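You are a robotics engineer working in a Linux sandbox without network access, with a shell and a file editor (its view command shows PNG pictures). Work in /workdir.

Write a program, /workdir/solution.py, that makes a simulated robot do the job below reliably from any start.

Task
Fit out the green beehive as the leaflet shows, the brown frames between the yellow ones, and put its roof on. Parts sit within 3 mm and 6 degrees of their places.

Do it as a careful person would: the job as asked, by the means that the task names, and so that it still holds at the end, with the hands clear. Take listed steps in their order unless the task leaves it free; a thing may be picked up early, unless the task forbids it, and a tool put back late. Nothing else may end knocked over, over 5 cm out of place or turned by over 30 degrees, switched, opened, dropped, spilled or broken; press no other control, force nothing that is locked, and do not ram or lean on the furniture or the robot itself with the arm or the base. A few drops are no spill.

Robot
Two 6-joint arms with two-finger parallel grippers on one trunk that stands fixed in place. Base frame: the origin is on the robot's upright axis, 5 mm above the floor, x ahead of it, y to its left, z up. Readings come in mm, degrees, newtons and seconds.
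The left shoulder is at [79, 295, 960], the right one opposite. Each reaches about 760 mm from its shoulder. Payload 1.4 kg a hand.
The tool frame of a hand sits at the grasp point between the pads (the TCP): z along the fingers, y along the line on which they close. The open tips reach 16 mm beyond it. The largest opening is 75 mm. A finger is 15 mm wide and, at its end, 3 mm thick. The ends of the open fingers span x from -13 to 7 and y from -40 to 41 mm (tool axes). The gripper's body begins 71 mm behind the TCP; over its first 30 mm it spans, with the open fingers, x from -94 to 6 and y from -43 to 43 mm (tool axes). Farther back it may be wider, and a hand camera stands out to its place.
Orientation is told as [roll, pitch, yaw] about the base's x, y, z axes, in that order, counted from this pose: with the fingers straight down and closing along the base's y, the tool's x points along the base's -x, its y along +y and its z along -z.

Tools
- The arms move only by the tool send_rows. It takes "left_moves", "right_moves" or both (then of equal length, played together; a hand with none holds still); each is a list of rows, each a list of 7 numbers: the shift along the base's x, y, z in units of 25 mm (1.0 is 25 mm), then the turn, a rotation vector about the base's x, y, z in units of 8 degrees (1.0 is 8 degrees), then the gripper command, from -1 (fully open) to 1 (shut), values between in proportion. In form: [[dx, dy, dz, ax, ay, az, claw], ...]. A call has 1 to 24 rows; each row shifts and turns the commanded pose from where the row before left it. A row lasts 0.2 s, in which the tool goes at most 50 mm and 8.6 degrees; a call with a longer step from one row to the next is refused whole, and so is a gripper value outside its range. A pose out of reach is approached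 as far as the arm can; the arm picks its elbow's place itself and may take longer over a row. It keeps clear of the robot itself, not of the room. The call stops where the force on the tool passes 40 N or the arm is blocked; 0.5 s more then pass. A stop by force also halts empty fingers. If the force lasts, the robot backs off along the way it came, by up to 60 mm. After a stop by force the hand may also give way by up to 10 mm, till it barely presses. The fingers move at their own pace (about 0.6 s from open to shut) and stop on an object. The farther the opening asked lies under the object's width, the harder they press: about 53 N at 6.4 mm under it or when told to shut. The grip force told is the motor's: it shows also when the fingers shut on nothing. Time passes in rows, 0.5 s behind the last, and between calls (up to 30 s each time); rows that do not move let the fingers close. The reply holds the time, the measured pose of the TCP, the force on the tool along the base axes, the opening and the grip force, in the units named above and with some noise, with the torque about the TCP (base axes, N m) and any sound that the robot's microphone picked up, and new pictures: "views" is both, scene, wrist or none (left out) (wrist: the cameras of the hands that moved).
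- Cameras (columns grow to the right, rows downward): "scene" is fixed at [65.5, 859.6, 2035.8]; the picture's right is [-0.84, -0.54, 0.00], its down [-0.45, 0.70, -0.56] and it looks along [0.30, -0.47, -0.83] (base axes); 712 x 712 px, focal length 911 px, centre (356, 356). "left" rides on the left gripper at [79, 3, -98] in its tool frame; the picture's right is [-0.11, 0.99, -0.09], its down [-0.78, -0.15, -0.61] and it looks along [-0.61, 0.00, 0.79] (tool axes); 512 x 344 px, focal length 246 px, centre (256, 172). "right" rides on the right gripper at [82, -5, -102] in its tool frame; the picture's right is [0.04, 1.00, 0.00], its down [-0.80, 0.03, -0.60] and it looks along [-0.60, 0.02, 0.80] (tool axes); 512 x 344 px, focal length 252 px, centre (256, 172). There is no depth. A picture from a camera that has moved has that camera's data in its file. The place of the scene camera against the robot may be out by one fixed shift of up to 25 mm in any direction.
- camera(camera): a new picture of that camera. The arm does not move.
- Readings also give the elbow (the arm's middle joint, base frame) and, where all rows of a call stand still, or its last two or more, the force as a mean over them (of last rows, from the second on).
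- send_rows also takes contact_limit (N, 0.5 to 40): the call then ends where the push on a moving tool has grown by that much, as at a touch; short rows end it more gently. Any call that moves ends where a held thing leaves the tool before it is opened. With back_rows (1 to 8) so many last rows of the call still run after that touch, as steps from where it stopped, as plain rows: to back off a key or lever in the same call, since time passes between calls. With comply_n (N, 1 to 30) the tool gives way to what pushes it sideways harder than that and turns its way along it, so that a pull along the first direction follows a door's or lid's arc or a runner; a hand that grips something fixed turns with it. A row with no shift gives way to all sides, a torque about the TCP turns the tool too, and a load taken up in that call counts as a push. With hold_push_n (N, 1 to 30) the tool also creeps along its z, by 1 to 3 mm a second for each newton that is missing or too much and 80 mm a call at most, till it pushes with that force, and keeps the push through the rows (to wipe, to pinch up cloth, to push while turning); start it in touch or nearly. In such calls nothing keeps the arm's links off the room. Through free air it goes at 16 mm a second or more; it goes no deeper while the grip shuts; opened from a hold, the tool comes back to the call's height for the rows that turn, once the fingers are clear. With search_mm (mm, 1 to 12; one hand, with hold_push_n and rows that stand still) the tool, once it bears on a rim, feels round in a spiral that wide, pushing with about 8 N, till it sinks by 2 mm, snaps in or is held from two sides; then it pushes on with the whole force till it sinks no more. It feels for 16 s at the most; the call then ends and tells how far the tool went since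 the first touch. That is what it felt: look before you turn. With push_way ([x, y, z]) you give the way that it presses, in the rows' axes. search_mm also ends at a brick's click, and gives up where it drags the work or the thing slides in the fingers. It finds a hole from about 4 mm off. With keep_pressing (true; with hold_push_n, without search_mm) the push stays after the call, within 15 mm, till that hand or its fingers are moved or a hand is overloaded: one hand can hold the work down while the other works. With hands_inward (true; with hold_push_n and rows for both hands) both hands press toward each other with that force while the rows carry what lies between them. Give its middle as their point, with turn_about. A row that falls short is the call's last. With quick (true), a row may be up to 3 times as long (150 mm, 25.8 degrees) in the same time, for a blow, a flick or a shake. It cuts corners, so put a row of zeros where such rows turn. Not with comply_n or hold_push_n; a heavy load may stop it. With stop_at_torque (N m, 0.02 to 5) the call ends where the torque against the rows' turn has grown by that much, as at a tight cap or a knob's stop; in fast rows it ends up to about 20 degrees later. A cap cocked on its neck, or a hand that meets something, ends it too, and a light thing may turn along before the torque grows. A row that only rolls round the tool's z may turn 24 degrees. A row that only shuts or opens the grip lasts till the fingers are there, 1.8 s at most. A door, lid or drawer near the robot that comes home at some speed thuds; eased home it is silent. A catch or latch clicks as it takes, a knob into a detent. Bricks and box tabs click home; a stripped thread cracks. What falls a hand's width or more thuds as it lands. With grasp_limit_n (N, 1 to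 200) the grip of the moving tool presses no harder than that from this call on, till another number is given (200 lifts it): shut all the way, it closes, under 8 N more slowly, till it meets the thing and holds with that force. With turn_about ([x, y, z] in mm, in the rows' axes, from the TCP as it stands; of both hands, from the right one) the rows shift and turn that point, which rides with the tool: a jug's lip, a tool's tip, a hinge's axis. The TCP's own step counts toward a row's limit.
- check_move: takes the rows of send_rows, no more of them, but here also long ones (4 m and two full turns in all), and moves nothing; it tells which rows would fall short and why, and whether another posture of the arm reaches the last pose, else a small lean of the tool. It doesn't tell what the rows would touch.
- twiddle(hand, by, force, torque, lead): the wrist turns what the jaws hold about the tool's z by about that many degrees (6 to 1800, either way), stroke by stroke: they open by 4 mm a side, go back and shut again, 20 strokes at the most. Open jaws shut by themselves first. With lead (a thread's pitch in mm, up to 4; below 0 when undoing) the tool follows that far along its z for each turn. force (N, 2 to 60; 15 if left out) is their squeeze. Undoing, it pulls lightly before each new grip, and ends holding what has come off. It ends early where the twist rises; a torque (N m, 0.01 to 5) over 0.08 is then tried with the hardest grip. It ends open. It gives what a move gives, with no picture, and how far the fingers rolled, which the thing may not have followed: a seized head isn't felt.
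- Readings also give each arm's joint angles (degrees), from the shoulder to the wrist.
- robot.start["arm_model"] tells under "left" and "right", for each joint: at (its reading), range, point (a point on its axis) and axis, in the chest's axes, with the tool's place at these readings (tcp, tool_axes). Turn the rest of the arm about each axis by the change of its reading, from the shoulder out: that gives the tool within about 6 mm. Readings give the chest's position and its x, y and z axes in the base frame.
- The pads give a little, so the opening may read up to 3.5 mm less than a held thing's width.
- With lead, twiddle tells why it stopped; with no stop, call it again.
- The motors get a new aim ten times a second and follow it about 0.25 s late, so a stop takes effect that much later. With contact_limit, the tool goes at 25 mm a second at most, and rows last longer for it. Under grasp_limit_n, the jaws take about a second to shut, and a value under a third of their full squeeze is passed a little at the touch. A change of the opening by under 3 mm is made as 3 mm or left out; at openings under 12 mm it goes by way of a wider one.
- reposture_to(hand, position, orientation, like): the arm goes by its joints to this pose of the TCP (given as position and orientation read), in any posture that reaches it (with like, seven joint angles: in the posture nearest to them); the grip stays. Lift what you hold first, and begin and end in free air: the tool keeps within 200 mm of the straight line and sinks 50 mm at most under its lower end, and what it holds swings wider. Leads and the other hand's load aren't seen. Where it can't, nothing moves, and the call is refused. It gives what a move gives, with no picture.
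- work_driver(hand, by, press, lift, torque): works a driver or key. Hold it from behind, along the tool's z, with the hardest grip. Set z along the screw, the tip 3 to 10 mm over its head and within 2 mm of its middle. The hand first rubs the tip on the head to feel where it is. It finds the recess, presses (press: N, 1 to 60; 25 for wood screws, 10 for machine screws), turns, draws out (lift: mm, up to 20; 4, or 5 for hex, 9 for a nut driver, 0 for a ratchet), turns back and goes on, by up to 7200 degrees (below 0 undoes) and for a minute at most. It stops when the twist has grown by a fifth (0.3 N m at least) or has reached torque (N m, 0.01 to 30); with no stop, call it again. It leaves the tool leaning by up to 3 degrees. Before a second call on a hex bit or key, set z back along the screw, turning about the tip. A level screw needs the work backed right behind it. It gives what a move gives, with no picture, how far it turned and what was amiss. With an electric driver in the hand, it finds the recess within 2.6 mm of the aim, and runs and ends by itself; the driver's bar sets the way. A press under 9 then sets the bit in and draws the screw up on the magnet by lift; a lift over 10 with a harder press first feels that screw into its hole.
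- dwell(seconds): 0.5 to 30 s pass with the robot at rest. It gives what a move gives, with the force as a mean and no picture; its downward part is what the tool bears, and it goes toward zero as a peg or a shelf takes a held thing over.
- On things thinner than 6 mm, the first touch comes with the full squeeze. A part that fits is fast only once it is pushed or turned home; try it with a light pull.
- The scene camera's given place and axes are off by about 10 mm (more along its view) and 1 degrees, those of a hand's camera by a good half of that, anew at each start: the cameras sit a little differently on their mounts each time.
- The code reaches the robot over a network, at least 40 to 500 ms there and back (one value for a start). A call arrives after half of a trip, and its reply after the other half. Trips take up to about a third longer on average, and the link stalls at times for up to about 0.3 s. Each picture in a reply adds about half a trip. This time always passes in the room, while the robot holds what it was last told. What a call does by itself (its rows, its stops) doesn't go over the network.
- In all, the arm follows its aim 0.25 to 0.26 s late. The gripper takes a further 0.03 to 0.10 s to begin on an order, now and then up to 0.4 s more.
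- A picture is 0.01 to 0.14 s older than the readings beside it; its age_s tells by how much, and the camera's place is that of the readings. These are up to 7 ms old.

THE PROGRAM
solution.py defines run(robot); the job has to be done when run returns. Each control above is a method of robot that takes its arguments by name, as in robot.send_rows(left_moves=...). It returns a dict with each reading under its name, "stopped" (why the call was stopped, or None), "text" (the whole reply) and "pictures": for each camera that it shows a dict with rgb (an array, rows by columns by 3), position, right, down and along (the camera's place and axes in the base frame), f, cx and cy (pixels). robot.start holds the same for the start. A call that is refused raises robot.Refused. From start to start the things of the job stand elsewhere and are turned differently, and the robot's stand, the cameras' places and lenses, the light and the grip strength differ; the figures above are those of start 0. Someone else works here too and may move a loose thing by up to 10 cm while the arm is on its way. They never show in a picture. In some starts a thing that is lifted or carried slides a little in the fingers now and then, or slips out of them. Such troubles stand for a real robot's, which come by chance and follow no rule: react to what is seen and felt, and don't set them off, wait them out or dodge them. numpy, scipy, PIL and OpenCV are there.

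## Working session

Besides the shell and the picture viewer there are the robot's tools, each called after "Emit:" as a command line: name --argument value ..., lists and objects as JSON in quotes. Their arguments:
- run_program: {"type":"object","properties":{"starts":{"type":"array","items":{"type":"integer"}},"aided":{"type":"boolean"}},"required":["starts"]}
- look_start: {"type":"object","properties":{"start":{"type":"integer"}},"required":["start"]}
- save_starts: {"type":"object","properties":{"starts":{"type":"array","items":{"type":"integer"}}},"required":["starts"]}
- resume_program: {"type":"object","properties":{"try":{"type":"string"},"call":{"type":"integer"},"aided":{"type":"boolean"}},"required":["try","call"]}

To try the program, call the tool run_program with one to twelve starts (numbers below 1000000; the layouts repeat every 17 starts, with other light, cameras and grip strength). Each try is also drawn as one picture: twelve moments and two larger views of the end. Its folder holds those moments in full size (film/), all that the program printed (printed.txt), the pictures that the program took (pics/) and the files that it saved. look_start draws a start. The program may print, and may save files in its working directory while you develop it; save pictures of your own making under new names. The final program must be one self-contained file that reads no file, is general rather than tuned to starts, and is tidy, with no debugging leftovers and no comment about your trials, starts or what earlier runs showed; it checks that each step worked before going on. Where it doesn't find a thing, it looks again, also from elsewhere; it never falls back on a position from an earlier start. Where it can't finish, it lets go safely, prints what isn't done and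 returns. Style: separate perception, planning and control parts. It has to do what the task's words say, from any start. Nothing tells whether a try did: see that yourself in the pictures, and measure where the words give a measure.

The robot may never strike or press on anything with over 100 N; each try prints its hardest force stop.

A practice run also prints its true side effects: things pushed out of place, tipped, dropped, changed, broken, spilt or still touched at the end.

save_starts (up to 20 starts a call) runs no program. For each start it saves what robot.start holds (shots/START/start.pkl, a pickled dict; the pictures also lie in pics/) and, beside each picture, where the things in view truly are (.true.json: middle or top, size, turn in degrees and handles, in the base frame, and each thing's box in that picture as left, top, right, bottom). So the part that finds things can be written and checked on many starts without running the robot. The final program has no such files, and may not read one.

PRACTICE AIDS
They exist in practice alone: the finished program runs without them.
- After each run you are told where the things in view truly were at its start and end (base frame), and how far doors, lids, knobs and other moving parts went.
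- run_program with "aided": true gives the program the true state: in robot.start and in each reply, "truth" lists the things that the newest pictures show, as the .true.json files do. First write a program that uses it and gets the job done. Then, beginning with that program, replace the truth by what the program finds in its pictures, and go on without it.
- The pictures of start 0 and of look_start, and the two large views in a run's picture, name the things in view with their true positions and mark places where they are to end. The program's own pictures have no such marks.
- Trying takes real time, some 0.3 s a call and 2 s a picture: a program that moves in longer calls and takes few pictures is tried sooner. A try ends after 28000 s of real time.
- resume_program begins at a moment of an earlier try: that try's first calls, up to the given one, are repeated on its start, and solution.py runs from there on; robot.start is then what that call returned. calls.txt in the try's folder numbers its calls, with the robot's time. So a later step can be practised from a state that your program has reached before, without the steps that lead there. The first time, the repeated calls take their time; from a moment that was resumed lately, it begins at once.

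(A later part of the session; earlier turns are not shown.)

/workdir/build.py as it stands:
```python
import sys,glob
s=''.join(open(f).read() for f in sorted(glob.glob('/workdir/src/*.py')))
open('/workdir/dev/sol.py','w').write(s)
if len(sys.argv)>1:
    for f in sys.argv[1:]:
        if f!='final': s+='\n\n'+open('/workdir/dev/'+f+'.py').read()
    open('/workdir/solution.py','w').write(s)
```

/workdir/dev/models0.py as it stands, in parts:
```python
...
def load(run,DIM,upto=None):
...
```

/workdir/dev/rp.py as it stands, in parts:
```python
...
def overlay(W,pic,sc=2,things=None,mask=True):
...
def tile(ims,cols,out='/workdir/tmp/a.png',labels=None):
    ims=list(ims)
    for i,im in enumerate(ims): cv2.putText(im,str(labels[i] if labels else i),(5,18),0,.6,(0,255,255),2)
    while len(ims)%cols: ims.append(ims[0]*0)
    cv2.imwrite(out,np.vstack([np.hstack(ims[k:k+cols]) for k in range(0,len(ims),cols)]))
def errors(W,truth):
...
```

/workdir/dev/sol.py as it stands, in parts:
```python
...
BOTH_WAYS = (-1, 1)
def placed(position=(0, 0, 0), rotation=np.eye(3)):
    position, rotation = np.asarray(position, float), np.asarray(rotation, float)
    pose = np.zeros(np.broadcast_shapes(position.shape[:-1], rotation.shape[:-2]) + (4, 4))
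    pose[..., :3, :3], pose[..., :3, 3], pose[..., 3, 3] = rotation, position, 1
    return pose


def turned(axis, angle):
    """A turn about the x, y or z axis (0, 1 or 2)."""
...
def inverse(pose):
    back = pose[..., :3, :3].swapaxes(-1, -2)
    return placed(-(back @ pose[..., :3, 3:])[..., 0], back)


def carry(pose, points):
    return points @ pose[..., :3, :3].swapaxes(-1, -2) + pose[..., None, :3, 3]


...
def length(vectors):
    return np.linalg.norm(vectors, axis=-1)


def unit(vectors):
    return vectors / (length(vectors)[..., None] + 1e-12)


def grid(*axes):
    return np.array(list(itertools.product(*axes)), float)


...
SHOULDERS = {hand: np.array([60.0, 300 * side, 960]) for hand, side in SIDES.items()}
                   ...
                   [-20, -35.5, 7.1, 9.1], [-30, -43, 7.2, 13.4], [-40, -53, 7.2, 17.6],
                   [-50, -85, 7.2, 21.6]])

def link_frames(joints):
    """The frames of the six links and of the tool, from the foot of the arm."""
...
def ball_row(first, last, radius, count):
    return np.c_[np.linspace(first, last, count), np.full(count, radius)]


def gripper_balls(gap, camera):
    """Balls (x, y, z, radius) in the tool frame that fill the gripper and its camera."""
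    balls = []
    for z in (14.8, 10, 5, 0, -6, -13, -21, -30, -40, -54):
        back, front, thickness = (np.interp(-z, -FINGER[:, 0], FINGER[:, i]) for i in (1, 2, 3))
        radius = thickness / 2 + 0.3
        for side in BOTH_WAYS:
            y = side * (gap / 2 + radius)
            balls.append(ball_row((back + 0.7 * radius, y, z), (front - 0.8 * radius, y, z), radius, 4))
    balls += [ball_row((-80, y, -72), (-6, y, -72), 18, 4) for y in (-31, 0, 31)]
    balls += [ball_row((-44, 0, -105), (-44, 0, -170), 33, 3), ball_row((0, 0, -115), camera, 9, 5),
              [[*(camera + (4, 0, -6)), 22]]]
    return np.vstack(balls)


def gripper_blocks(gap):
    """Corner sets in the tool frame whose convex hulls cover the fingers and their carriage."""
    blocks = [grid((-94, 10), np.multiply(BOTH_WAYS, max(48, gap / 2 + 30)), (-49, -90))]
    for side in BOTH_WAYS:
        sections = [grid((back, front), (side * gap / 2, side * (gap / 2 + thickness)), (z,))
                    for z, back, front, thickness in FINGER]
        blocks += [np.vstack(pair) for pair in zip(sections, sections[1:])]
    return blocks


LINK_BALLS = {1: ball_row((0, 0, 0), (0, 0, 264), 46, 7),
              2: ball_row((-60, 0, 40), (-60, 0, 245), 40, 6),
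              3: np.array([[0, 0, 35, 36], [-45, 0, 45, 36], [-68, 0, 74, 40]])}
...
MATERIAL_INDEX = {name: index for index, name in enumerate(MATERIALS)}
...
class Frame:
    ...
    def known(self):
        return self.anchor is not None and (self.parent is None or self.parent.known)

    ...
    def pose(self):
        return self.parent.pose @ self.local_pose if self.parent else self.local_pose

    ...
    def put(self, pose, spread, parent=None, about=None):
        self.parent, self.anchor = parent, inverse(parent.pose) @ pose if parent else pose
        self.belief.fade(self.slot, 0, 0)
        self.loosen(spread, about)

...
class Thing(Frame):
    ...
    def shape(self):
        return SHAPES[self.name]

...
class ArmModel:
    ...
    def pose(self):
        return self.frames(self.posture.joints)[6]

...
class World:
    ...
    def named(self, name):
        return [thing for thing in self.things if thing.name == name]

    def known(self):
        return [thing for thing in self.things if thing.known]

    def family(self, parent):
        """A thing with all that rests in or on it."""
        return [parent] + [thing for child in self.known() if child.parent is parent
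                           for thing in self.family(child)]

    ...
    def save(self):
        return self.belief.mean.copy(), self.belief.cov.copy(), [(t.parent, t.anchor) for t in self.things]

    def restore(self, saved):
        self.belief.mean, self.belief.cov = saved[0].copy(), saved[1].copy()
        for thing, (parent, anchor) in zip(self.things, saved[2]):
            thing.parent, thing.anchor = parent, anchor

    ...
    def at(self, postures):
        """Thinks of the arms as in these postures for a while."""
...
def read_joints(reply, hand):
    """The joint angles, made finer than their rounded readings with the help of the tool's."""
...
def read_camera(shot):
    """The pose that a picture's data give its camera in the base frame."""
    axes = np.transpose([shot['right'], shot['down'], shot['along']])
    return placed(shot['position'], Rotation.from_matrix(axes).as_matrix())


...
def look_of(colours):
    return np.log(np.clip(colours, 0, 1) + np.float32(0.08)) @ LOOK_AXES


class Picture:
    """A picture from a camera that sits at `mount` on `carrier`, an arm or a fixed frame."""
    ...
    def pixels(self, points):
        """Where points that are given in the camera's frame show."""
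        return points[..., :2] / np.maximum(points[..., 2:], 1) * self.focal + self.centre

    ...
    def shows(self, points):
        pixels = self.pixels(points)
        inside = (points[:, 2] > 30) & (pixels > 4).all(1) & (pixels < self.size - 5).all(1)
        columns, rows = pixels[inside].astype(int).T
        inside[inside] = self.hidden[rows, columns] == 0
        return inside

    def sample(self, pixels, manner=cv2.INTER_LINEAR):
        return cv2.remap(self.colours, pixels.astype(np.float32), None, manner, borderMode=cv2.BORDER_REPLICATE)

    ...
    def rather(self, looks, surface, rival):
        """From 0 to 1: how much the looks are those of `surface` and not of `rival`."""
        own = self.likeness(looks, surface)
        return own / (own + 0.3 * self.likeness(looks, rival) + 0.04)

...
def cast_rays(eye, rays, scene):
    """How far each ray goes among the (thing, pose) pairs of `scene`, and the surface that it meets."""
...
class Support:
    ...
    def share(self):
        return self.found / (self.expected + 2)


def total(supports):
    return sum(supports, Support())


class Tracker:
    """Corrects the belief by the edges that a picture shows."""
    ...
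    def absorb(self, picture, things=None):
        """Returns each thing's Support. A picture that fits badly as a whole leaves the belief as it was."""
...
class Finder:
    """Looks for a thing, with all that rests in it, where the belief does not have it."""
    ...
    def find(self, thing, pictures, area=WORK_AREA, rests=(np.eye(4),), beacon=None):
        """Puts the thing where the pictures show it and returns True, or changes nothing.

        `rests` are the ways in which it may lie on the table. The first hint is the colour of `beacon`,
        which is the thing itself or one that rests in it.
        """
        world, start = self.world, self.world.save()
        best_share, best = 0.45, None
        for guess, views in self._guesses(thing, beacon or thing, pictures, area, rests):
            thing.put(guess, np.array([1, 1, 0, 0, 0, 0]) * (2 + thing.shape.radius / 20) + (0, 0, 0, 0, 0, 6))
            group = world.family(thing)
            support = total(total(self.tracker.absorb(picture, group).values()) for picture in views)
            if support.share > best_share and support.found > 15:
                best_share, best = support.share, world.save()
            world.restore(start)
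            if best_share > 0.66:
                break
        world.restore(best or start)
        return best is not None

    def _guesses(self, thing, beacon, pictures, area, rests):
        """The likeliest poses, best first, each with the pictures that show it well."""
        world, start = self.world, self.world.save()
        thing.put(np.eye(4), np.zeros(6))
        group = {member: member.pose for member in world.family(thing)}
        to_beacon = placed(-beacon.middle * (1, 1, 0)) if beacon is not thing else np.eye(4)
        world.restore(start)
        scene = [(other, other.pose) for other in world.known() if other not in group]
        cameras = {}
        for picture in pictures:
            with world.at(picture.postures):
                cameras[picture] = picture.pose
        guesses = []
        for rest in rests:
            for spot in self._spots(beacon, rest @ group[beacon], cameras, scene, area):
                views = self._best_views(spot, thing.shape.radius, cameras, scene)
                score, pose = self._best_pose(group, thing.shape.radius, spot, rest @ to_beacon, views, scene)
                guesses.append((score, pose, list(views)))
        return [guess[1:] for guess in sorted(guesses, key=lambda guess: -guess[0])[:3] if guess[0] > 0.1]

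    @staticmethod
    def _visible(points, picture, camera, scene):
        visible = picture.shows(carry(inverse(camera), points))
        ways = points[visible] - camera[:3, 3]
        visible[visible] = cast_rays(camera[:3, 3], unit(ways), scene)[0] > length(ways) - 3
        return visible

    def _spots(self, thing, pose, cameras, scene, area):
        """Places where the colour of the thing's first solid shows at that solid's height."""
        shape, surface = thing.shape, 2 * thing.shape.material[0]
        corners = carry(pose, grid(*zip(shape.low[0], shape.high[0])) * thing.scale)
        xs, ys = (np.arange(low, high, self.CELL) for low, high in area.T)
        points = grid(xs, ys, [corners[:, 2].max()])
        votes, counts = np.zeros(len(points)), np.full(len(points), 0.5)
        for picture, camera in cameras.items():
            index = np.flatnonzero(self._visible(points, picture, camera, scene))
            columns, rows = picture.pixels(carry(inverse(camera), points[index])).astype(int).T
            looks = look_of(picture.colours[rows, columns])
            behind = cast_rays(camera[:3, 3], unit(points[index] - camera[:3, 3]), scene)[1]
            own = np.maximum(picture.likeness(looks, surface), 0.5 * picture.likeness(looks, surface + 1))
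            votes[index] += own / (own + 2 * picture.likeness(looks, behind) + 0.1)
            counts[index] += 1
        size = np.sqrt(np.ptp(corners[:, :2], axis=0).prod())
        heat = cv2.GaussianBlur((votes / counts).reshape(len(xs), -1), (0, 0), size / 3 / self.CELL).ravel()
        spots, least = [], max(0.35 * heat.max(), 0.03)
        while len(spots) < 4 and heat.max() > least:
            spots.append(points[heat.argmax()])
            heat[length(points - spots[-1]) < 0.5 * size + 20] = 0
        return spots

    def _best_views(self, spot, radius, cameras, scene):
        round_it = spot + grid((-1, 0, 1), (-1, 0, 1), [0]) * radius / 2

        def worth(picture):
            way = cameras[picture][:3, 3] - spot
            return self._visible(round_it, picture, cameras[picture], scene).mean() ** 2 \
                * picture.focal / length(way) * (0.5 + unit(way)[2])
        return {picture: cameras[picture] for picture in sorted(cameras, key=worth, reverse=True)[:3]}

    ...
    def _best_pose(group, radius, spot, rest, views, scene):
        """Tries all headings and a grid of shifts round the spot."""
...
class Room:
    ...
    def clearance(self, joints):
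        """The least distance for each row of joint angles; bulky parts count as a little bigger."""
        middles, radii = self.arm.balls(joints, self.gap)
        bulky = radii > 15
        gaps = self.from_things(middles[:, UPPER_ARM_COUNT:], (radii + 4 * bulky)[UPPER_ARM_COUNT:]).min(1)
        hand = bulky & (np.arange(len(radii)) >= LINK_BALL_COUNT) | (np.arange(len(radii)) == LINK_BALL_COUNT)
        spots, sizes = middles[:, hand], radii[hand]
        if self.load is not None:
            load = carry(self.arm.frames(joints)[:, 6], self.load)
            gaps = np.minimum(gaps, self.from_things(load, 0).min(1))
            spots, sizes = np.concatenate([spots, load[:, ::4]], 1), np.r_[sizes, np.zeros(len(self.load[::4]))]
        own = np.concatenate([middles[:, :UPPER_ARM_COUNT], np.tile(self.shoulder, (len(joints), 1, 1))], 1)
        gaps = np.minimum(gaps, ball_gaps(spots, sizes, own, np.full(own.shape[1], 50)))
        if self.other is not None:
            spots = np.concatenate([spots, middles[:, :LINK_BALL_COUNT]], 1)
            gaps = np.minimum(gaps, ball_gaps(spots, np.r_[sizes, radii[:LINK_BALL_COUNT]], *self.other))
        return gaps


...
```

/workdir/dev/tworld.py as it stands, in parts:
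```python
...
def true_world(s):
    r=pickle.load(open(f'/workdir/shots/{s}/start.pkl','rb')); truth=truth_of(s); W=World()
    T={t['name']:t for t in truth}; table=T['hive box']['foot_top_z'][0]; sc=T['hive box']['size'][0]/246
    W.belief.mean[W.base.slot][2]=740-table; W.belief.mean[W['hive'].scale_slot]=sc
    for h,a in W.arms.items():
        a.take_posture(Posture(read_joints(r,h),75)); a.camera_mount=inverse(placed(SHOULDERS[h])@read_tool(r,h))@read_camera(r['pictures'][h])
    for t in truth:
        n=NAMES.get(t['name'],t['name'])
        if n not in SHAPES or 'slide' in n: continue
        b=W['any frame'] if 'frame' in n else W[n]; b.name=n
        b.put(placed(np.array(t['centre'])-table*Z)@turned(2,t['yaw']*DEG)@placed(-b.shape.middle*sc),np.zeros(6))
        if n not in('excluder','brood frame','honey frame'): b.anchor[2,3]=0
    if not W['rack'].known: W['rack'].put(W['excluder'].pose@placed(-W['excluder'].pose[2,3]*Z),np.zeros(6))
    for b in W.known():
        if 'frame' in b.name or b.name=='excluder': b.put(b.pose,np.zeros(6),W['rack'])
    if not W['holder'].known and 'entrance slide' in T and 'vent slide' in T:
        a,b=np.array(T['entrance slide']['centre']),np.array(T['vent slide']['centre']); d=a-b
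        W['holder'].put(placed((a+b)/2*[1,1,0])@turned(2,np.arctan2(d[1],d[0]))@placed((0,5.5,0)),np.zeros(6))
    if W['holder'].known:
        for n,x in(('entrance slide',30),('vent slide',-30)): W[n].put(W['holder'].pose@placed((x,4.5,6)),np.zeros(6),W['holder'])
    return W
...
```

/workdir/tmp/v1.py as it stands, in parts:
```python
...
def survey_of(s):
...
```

View /workdir/tmp/a.png

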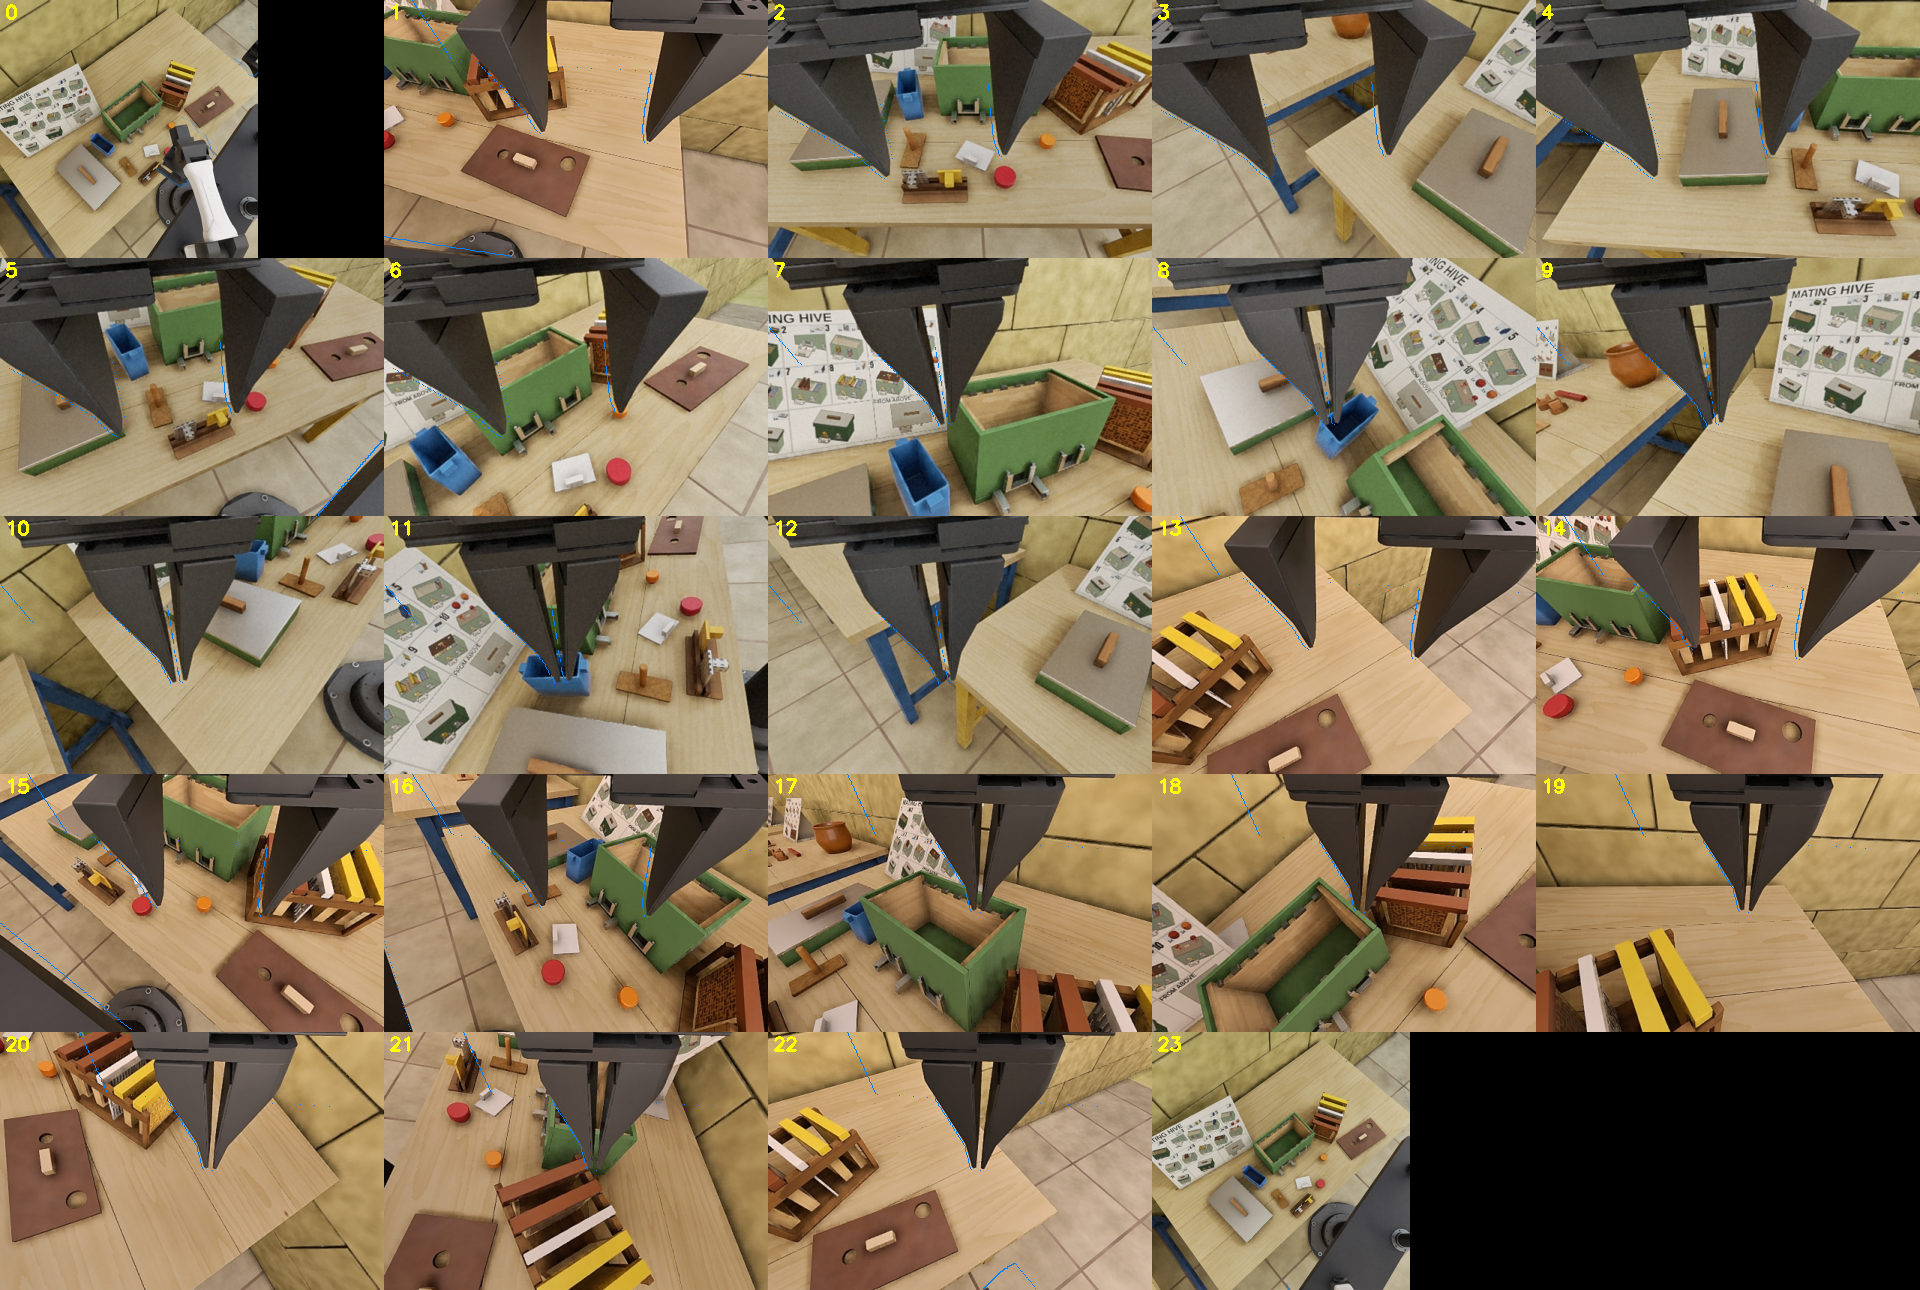

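```bash
cd /workdir && cat >> src/d_vision.py <<'EOF'


class Inventory:
    """Finds the whole kit as it is laid out before the job."""

    ORDER = ('hive', 'roof', 'crown board', 'feeder', 'rack', 'holder', 'landing board', 'feed bung', 'cell plug',
             'float')
    SLIDES = ('entrance slide', 'vent slide')

    def __init__(self, world, tracker):
        self.world, self.tracker, self.finder = world, tracker, Finder(world, tracker)

    def missing(self):
        return [name for name in self.ORDER if not self.world[name].known]

    def complete(self, pictures):
        searches = {'rack': self._find_rack, 'holder': self._find_holder}
        for name in self.missing():
            thing = self.world[name]
            if searches.get(name, self.finder.find)(thing, pictures):
                for picture in pictures:
                    self.tracker.absorb(picture, self.world.family(thing))

    def _stock(self, stand, contents, spread):
        """Puts parts at their usual places in a stand whose own place is not known yet."""
        stand.put(np.eye(4), np.zeros(6))
        for part, place in contents:
            part.put(placed(np.multiply(place, part.scale)), spread, stand)
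        stand.anchor = None

    def _find_rack(self, rack, pictures):
        frames, excluder = self.world.named('any frame'), self.world['excluder']
        self._stock(rack, [(excluder, (0, 0, 9))] + list(zip(frames, grid((-76, -38, 38, 76), [0], [20]))),
                    (1, 1.5, 0.5, 0.2, 0.5, 0.7))
        if not self.finder.find(rack, pictures, beacon=excluder):
            return False
        frames.sort(key=lambda frame: self._yellowness(frame, pictures))
        for frame, name in zip(frames, ['brood frame'] * 2 + ['honey frame'] * 2):
            frame.name = name
        return True

    def _yellowness(self, frame, pictures):
        points = carry(frame.pose, grid((-3, 3), range(-50, 51, 10), [106]) * frame.scale)
        scene, votes = [(thing, thing.pose) for thing in self.world.known()], [0]
        yellow, brown = 2 * MATERIAL_INDEX['yellow'], 2 * MATERIAL_INDEX['brown']
        for picture in pictures:
            with self.world.at(picture.postures):
                looks = picture.looks_at(points[picture.sees(points, picture.pose, scene)], picture.pose)
            votes += list(picture.rather(looks, yellow, brown) - picture.rather(looks, brown, yellow))
        return np.mean(votes)

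    def _find_holder(self, holder, pictures):
        slides = [self.world[name] for name in self.SLIDES]
        for side in (1, -1):
            self._stock(holder, zip(slides, grid((30 * side, -30 * side), [4.5], [6])), (3, 0.7, 0.7, 2, 0.5, 1))
            if self.finder.find(holder, pictures, beacon=slides[0]):
                return True
        return False
EOF
python - <<'EOF'
s=open('/workdir/src/d_vision.py').read()
s=s.replace('''    @staticmethod
    def _visible(points, picture, camera, scene):
        visible = picture.shows(carry(inverse(camera), points))
        ways = points[visible] - camera[:3, 3]
        visible[visible] = cast_rays(camera[:3, 3], unit(ways), scene)[0] > length(ways) - 3
        return visible

''','')
s=s.replace('''    def sample(self, pixels, manner''','''    def sees(self, points, camera, scene):
        """Which points of the world nothing hides from the camera."""
        visible = self.shows(carry(inverse(camera), points))
        ways = points[visible] - camera[:3, 3]
        visible[visible] = cast_rays(camera[:3, 3], unit(ways), scene)[0] > length(ways) - 3
        return visible

    def looks_at(self, points, camera):
        columns, rows = np.round(self.pixels(carry(inverse(camera), points))).astype(int).T
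        return look_of(self.colours[rows, columns])

    def sample(self, pixels, manner''')
s=s.replace('''            index = np.flatnonzero(self._visible(points, picture, camera, scene))
            columns, rows = picture.pixels(carry(inverse(camera), points[index])).astype(int).T
            looks = look_of(picture.colours[rows, columns])
''','''            index = np.flatnonzero(picture.sees(points, camera, scene))
            looks = picture.looks_at(points[index], camera)
''').replace("self._visible(round_it, picture, cameras[picture], scene)","picture.sees(round_it, cameras[picture], scene)")
open('/workdir/src/d_vision.py','w').write(s)
EOF
cat > tmp/v2.py <<'EOF'
import sys; sys.path.insert(0,'/workdir/tmp')
from v1 import *
import sol
for s in eval(sys.argv[1]):
    W,pics,truth,notes=survey_of(s); T=Tracker(W); I=Inventory(W,T)
    og=Finder._guesses; ab=Tracker.absorb
    if len(sys.argv)>2:
        def g(self,thing,*a):
            t0=time.time(); r=og(self,thing,*a); print(thing.name,'guess time',round(time.time()-t0,1))
            for p,v in r:
                print('  try',p[:2,3],round(np.degrees(np.arctan2(p[1,0],p[0,0]))),[pics.index(x) for x in v],end=' ')
                def a2(self,p,th=None):
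                    r=ab(self,p,th); t=total(r.values()); print(f'{t.found:.0f}/{t.expected:.0f}',end=' '); return r
                Tracker.absorb=a2
                try: yield p,v
                finally: Tracker.absorb=ab; print()
        Finder._guesses=g
    t0=time.time(); I.complete(pics); Finder._guesses=og; print('==',s,'time',round(time.time()-t0),'scale',W['hive'].scale,truth[0]['size'][0]/246,'table',-W.base.pose[2,3],truth[0]['foot_top_z'][0])
    print('; '.join(e if isinstance(e,str) else f'{e[0][:6]} {e[1][0]:.0f},{e[1][1]:.0f},{e[1][2]:.0f} {e[2]:.0f}' for e in errors(W,truth)))
    tile([overlay(W,pics[i],1.25,mask=False) for i in (0,2,4,6,7,11,14,16,21)],3)
EOF
python build.py && python tmp/v2.py "[18]" v
```

```text
hive guess time 3.2
  try [598.77 -40.  ] 75 [17, 0, 23] 408/523 340/420 342/421 
roof guess time 1.1
  try [577.66 320.  ] 180 [0, 23, 4] 135/151 135/151 160/186 
crown board guess time 1.0
  try [ 325.  -349.3] -105 [1, 22, 0] 95/107 126/144 123/138 
feeder guess time 1.2
  try [610.   163.65] -90 [0, 23, 6] 83/95 83/95 111/129 
rack guess time 4.7
  try [732.33 142.33] 165 [0, 23, 11] 173/422 173/426 99/293 
  try [774.22 182.33] 180 [0, 23, 11] 153/445 160/449 126/448 
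  try [822.67 330.  ] -165 [0, 23, 9] 164/472 167/484 87/307 
holder guess time 1.6
  try [353.3  123.32] -105 [2, 16, 23] 99/115 94/107 101/114 
landing board guess time 0.8
  try [420.  30.] -135 [6, 16, 0] 40/45 46/52 31/34 
feed bung guess time 0.5
  try [350.   -11.32] 0 [6, 16, 2] 25/29 24/27 23/26 
cell plug guess time 0.5
  try [ 415. -130.] 0 [18, 16, 21] 16/19 20/24 19/22 
float guess time 1.0
  try [455.91 164.54] -105 [11, 0, 23] 45/52 58/66 58/66 
== 18 time 21 scale 1.0273647063166234 1.032520325203252 table 739.8690054617991 739.0
hive 31,-8,0 -180; rack MISSING; holder -1,-2,2 0; landin -1,-1,1 -0; entran -1,-2,2 0; vent s -1,-2,2 0; feeder -1,-2,1 -1; float -2,-2,0 1; excluder MISSING; crown  -2,-2,1 0; feed b -2,-1,0 0; cell p -2,-2,-0 0; roof -1,-2,0 -0; any frame MISSING; any frame MISSING; any frame MISSING; any frame MISSING
```

View /workdir/tmp/a.png

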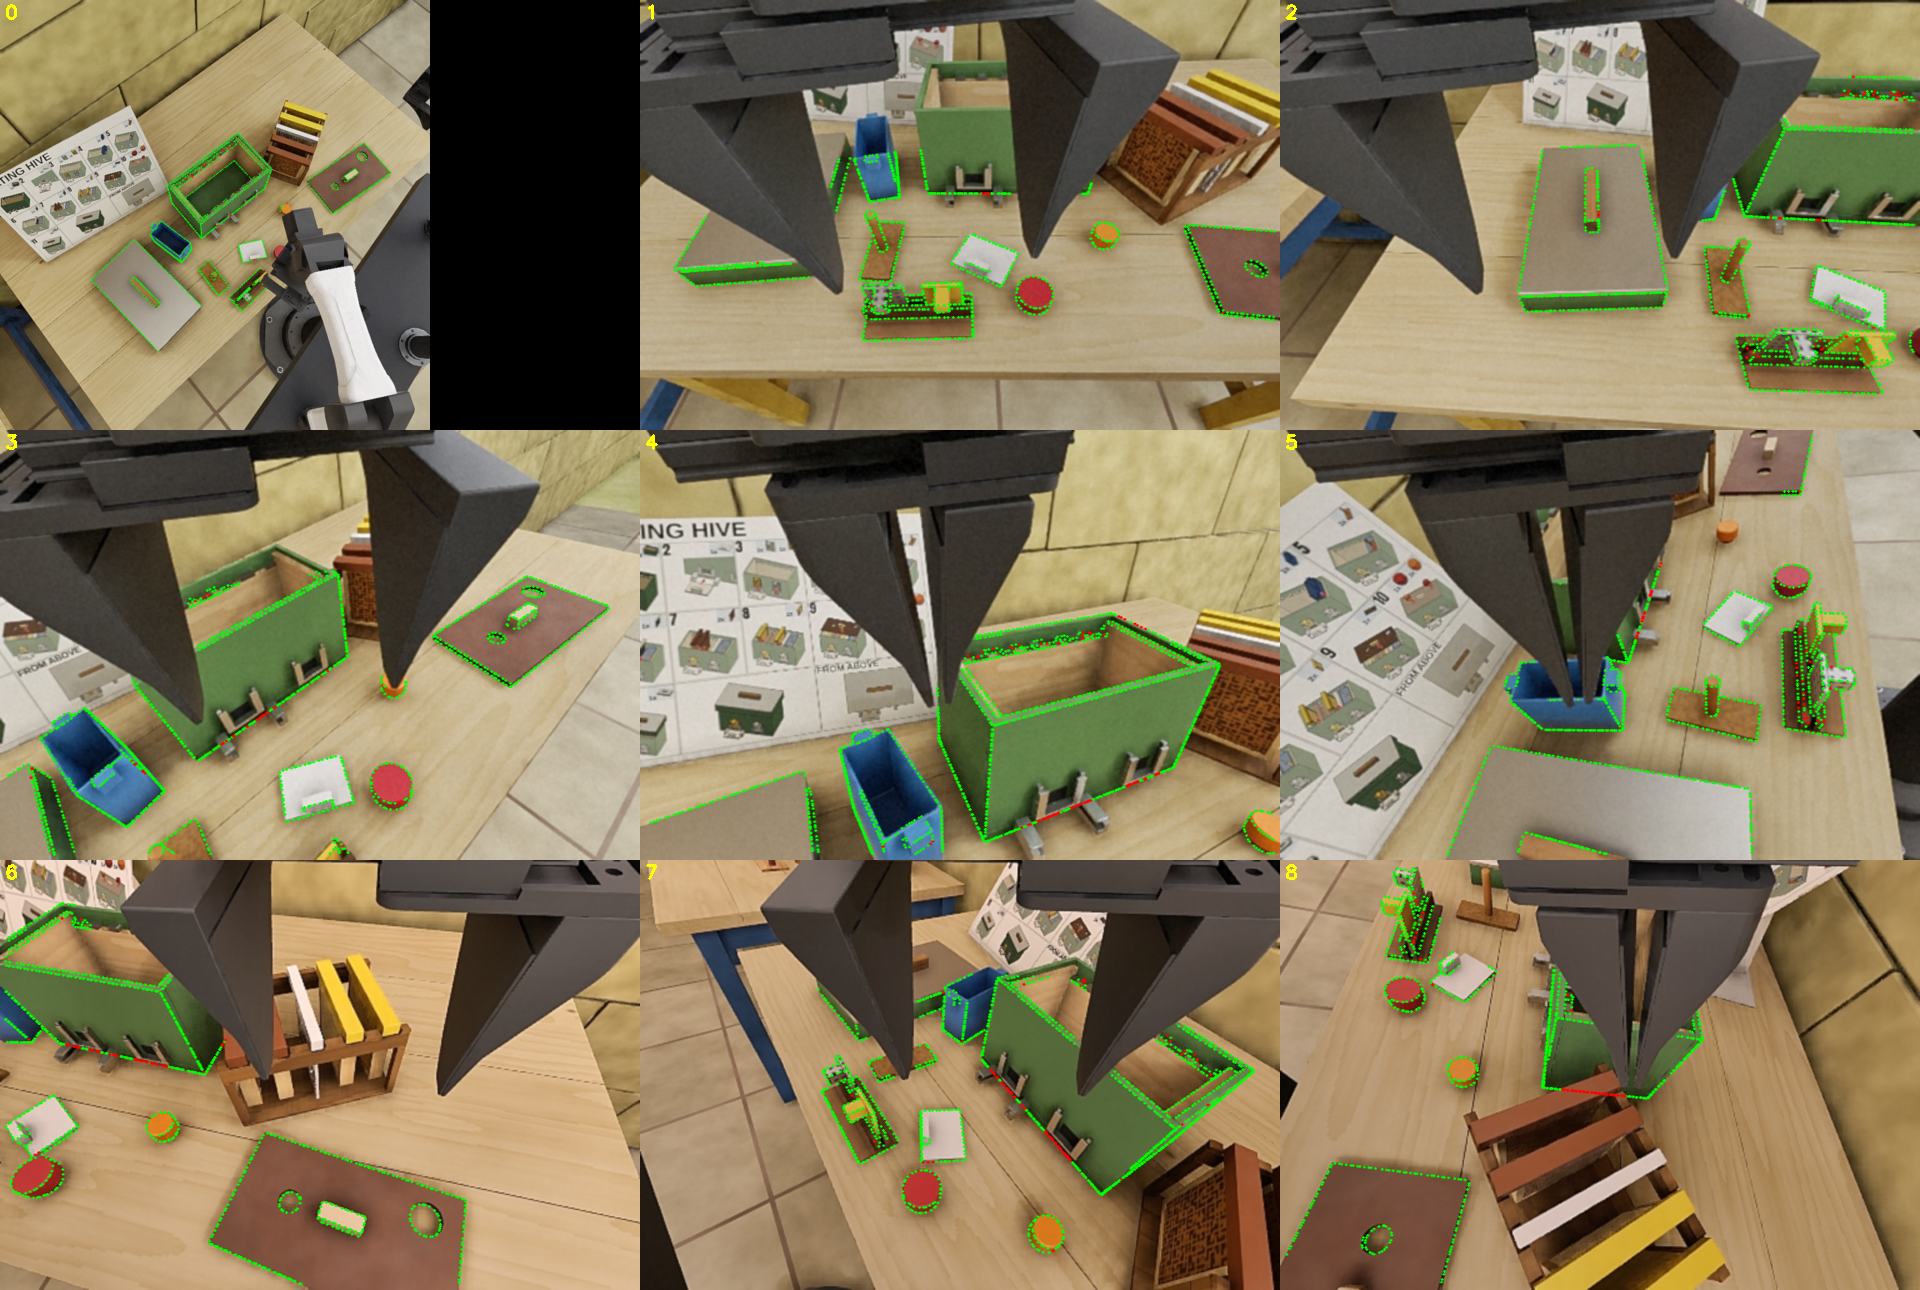

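```bash
cd /workdir && cat > tmp/g1.py <<'EOF'
import sys; sys.path.insert(0,'/workdir/dev')
from rp import *
ims=[]
for run in ('005_start2','005_start13'):
  L=pickle.load(open(f'/workdir/runs/{run}/log.pkl','rb'))['log']
  for e in [e for e in L if e['tag']=='grip'][:6]:
    o='left' if e['cam']=='right' else 'right'
    pic=Picture(e,None,None); view=inverse(read_camera(e))@placed(SHOULDERS[o]); q=read_joints(e['read'],o); F=link_frames(q)
    im=cv2.resize(e['rgb'][:,:,::-1],None,fx=1.25,fy=1.25); im=(255*(im/255)**.6).astype(np.uint8)
    for l,b in {**LINK_BALLS,6:gripper_balls(e['read'][o+'_finger_gap'],np.array([80,0,-100.]))}.items():
        P=carry(view@F[l],b[:,:3])
        for p,r in zip(P,b[:,3]):
            if p[2]>50: cv2.circle(im,tuple((pic.pixels(p)*1.25).astype(int)),int(r*pic.focal/p[2]*1.25),(0,255,0),1)
    ims.append(im[::-1,::-1].copy())
tile(ims[:3]+ims[4:7],3)
EOF
python tmp/g1.py
```

```text
(no output)
```

View /workdir/tmp/a.png

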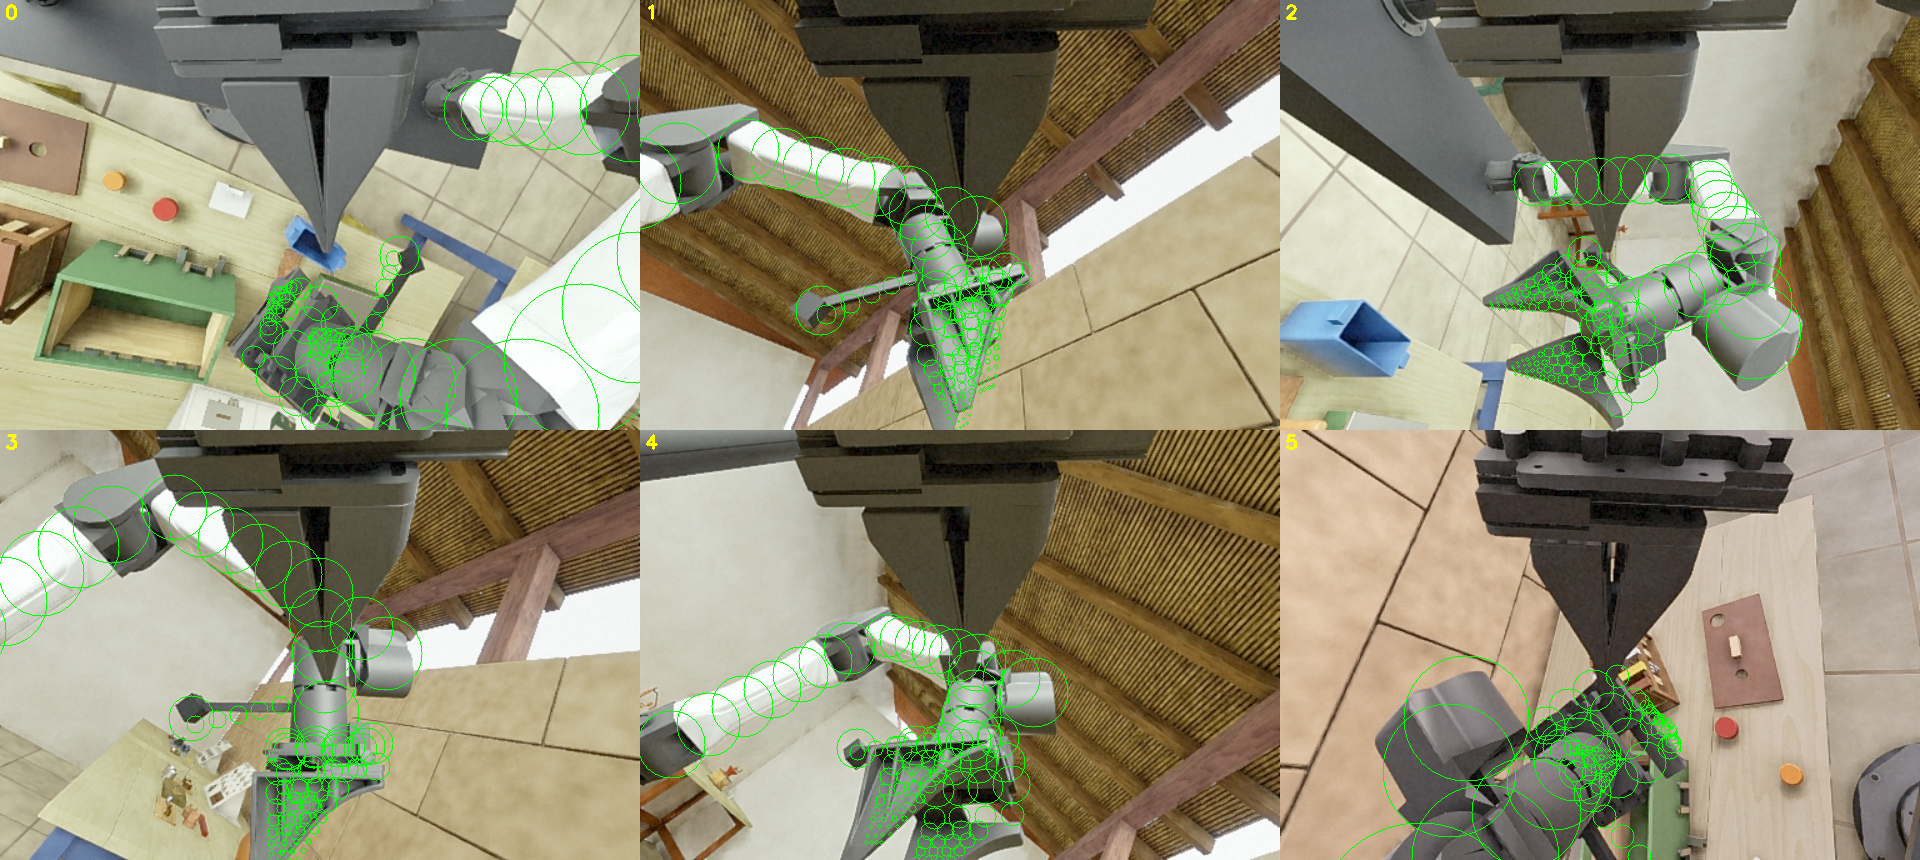

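```bash
cd /workdir && cat > dev/ed.py <<'EOF'
import glob
def rep(f,*pairs):
    p=glob.glob(f'/workdir/src/{f}_*.py')[0] if len(f)==1 else f
    s=open(p).read()
    for a,b in zip(pairs[::2],pairs[1::2]):
        assert s.count(a)==1,(s.count(a),a)
        s=s.replace(a,b)
    open(p,'w').write(s)
def span(f,a,b,new):
    p=glob.glob(f'/workdir/src/{f}_*.py')[0] if len(f)==1 else f
    s=open(p).read(); assert s.count(a)==1,(s.count(a),a)
    i=s.index(a); j=s.index(b,i) if b else len(s)
    open(p,'w').write(s[:i]+new+s[j:])
EOF
cd dev && python - <<'EOF'
from ed import *
rep('a',"[-50, -85, 7.2, 21.6]])","[-50, -75, 7.2, 21.6], [-62, -94, 7.2, 23]])",
"""    balls += [ball_row((-80, y, -72), (-6, y, -72), 18, 4) for y in (-31, 0, 31)]
    balls += [ball_row((-44, 0, -105), (-44, 0, -170), 33, 3), ball_row((0, 0, -115), camera, 9, 5),
              [[*(camera + (4, 0, -6)), 22]]]""",
"""    balls += [ball_row((-82, y, -77), (-6, y, -77), 14, 4) for y in (-33, 0, 33)]
    balls += [ball_row((-44, 0, -105), (-44, 0, -170), 32, 3), ball_row((0, 0, -112), camera + (6, 0, -8), 8, 5),
              [[*(camera + (6, 0, -8)), 18]]]""",
"grid((-94, 10), np.multiply(BOTH_WAYS, max(48, gap / 2 + 30)), (-49, -90))","grid((-94, 8), np.multiply(BOTH_WAYS, max(52, gap / 2 + 26)), (-60, -90))")
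rep('e',"bulky = radii > 15","bulky = radii > 13")
span('d',"        world, start = self.world, self.world.save()\n        best_share, best = 0.45, None","    def _guesses",'''        start, fits = self.world.save(), []
        for guess, views in self._guesses(thing, beacon or thing, pictures, area, rests):
            fits += [self._fit(thing, pose, views) for pose in (guess, guess @ turned(2, np.pi))]
            if max(support.share for support, _ in fits) > 0.72:
                break
        fits = [fit for fit in fits if fit[0].share > 0.6 and fit[0].found > 15]
        self.world.restore(max(fits, key=lambda fit: fit[0].merit)[1] if fits else start)
        return bool(fits)

    def _fit(self, thing, guess, views):
        """The support that a guess finds, and the belief that would follow from it."""
        world, start = self.world, self.world.save()
        thing.put(guess, np.array([1, 1, 0, 0, 0, 0]) * (2 + thing.shape.radius / 20) + (0, 0, 0, 0, 0, 6))
        support = total(total(self.tracker.absorb(picture, world.family(thing)).values()) for picture in views)
        fitted = world.save()
        world.restore(start)
        return support, fitted

''')
rep('d','''        return self.found / (self.expected + 2)
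''','''        return self.found / (self.expected + 2)

    @property
    def merit(self):
        return self.found - 0.6 * self.expected
''',
'''        heat = cv2.GaussianBlur((votes / counts).reshape(len(xs), -1), (0, 0), size / 3 / self.CELL).ravel()
        spots, least = [], max(0.35 * heat.max(), 0.03)''','''        inner, outer = (cv2.GaussianBlur((votes / counts).reshape(len(xs), -1), (0, 0), blur / self.CELL).ravel()
                        for blur in (size / 3, size))
        heat = inner - outer
        spots, least = [], max(0.3 * heat.max(), 0.02)''',
"score, pose = self._best_pose(group, thing.shape.radius, spot, rest @ to_beacon, views, scene)\n                guesses.append((score, pose, list(views)))",
"score, pose = self._best_pose(group, thing.shape.radius, spot, rest @ to_beacon,\n                                              {view: cameras[view] for view in views[:3]}, scene)\n                guesses.append((score, pose, views))")
span('d',"    def _best_views(self","    @staticmethod\n    def _best_pose",'''    @staticmethod
    def _best_views(spot, radius, cameras, scene):
        """Four pictures that show the spot large, and from different sides."""
        round_it = spot + grid((-1, 0, 1), (-1, 0, 1), [0]) * radius / 2
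        ways = np.array([camera[:3, 3] for camera in cameras.values()]) - spot
        shown = np.array([picture.sees(round_it, camera, scene).mean() for picture, camera in cameras.items()])
        worth = shown ** 2 * [picture.focal for picture in cameras] / length(ways) * (0.5 + unit(ways)[:, 2])
        views = []
        while len(views) < 4 and worth.max() > 0:
            views.append(list(cameras)[worth.argmax()])
            worth *= np.minimum(length(unit(ways) - unit(ways)[worth.argmax()]) / 0.7, 1)
        return views

''')
EOF
cd .. && python build.py && (python tmp/v2.py "range(17,22)" > tmp/o1.txt & python tmp/v2.py "range(22,26)" > tmp/o2.txt; wait; cat tmp/o1.txt tmp/o2.txt)
```

```text
== 17 time 103 scale 1.030199741497158 1.032520325203252 table 737.1895030841308 735.0
hive 3,-6,2 -1; rack 1,-7,2 -1; holder 3,-5,1 -0; landin 3,-5,2 -1; entran 4,-5,2 0; vent s 2,-7,2 0; feeder 4,-4,2 -1; float 3,-4,2 -0; exclud 1,-7,2 -1; crown  0,-6,2 -1; feed b 2,-4,1 0; cell p 3,-5,1 0; roof MISSING; brood  2,-7,2 -1; brood  1,-7,2 -1; honey  1,-7,2 -1; honey  1,-8,2 -1
== 18 time 87 scale 1.0292072467703826 1.032520325203252 table 740.531933501638 739.0
hive -2,-1,1 0; rack -3,-2,2 -1; holder -1,-1,3 0; landin -1,-1,1 -0; entran -1,-1,3 0; vent s -1,-2,3 0; feeder -1,-2,2 -1; float -2,-2,1 0; exclud -3,-2,2 -0; crown  -2,-2,1 0; feed b -2,-1,1 0; cell p -2,-2,1 0; roof -1,-2,1 -0; honey  -3,-2,1 -1; honey  -3,-1,1 -1; brood  -3,-1,1 -0; brood  -3,-2,1 -0
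== 19 time 63 scale 1.0730582113960618 1.0731707317073171 table 736.3498739173247 733.0
hive -1,-1,3 0; rack -0,-1,3 -0; holder -2,-1,5 0; landin -1,-1,3 0; entran -2,-1,4 0; vent s -2,-0,4 0; feeder -0,-1,2 0; float -1,-0,3 0; exclud -1,-1,3 -0; crown  -1,-1,3 -0; feed b -2,-1,2 0; cell p -1,-1,2 0; roof MISSING; brood  -1,-1,2 -0; honey  -1,-2,3 -0; honey  -1,-1,2 -0; brood  -2,-1,3 -0
== 20 time 66 scale 1.0113204814952845 1.016260162601626 table 731.6589974484889 730.0
hive 10,-4,1 -0; rack 10,-3,1 -0; holder MISSING; landin 10,-3,0 -1; entrance slide MISSING; vent slide MISSING; feeder 11,-3,1 -0; float MISSING; exclud 10,-3,1 -0; crown  8,-2,0 -0; feed b 10,-3,1 0; cell p 8,-2,1 0; roof MISSING; brood  9,-2,0 -0; honey  9,-2,0 -0; brood  10,-3,0 -0; honey  10,-3,0 -0
== 21 time 25 scale 1.0142400984332867 1.0121951219512195 table 735.5820870226078 734.0
hive -7,-3,1 -0; rack -8,-5,1 0; holder -7,-2,-0 -1; landin -7,-2,0 0; entran -7,-3,1 0; vent s -7,-2,1 0; feeder -7,-3,1 -1; float -6,-3,1 0; exclud -8,-5,1 0; crown  -8,-4,0 -0; feed b -8,-3,1 0; cell p -8,-3,1 0; roof MISSING; honey  -8,-5,1 -0; honey  -8,-4,1 0; brood  -7,-4,0 0; brood  -8,-4,0 0
== 22 time 108 scale 0.9850799134984795 0.9878048780487805 table 736.7088512254724 734.0
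hive -2,1,2 0; rack -1,1,2 -0; holder -3,0,1 -1; landin -3,-0,2 -0; entran 4,-1,3 0; vent s -2,0,3 0; feeder -2,-0,2 -0; float -3,0,2 0; exclud -1,1,2 -0; crown  -1,-0,2 0; feed b -2,-1,2 0; cell p -2,-2,2 0; roof MISSING; honey  -1,0,3 -0; brood  -1,0,2 -0; honey  -2,0,2 -0; brood  -1,-0,2 -0
== 23 time 83 scale 0.9586083967783365 0.9715447154471545 table 738.207445871548 730.0
hive -3,-4,7 -0; rack -6,-2,7 -0; holder 1,-3,7 -1; landin -1,-1,7 -1; entran -9,-12,6 0; vent s 1,-4,8 0; feeder -1,-5,7 -1; float -1,-7,7 0; exclud -7,-2,7 -0; crown  -5,1,7 -1; feed b -3,1,8 0; cell p -4,0,8 0; roof MISSING; brood  -6,-1,7 -0; brood  -7,-1,7 -0; honey  -6,-2,7 -0; honey  -6,-3,7 -0
== 24 time 65 scale 1.0434788578823082 1.0447154471544715 table 744.3260979856535 743.0
hive 6,-2,-0 -1; rack 6,-2,0 0; holder 7,-1,3 0; landin 6,-2,0 0; entran 7,-1,1 0; vent s 6,-1,1 0; feeder 6,-1,-0 -0; float 7,-2,0 -1; exclud 5,-1,1 0; crown  6,-1,0 0; feed b 7,-2,-0 0; cell p 6,-2,-0 0; roof MISSING; honey  6,-1,0 0; brood  6,-1,0 0; brood  5,-1,0 0; honey  6,-1,0 0
== 25 time 61 scale 1.0698363781613223 1.0731707317073171 table 747.2154777129472 745.0
hive -1,-1,1 0; rack -0,-0,2 -0; holder -0,-1,2 -0; landin -1,-1,2 -0; entran -1,-1,3 0; vent s -1,-1,3 0; feeder -1,-0,2 0; float -1,-0,1 -0; exclud -2,-0,2 -0; crown  -0,-1,2 0; feed b -1,-1,2 0; cell p -1,-1,2 0; roof MISSING; honey  -1,-1,2 -0; honey  -1,-0,2 -0; brood  -0,-0,2 -0; brood  0,-1,2 -0
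```

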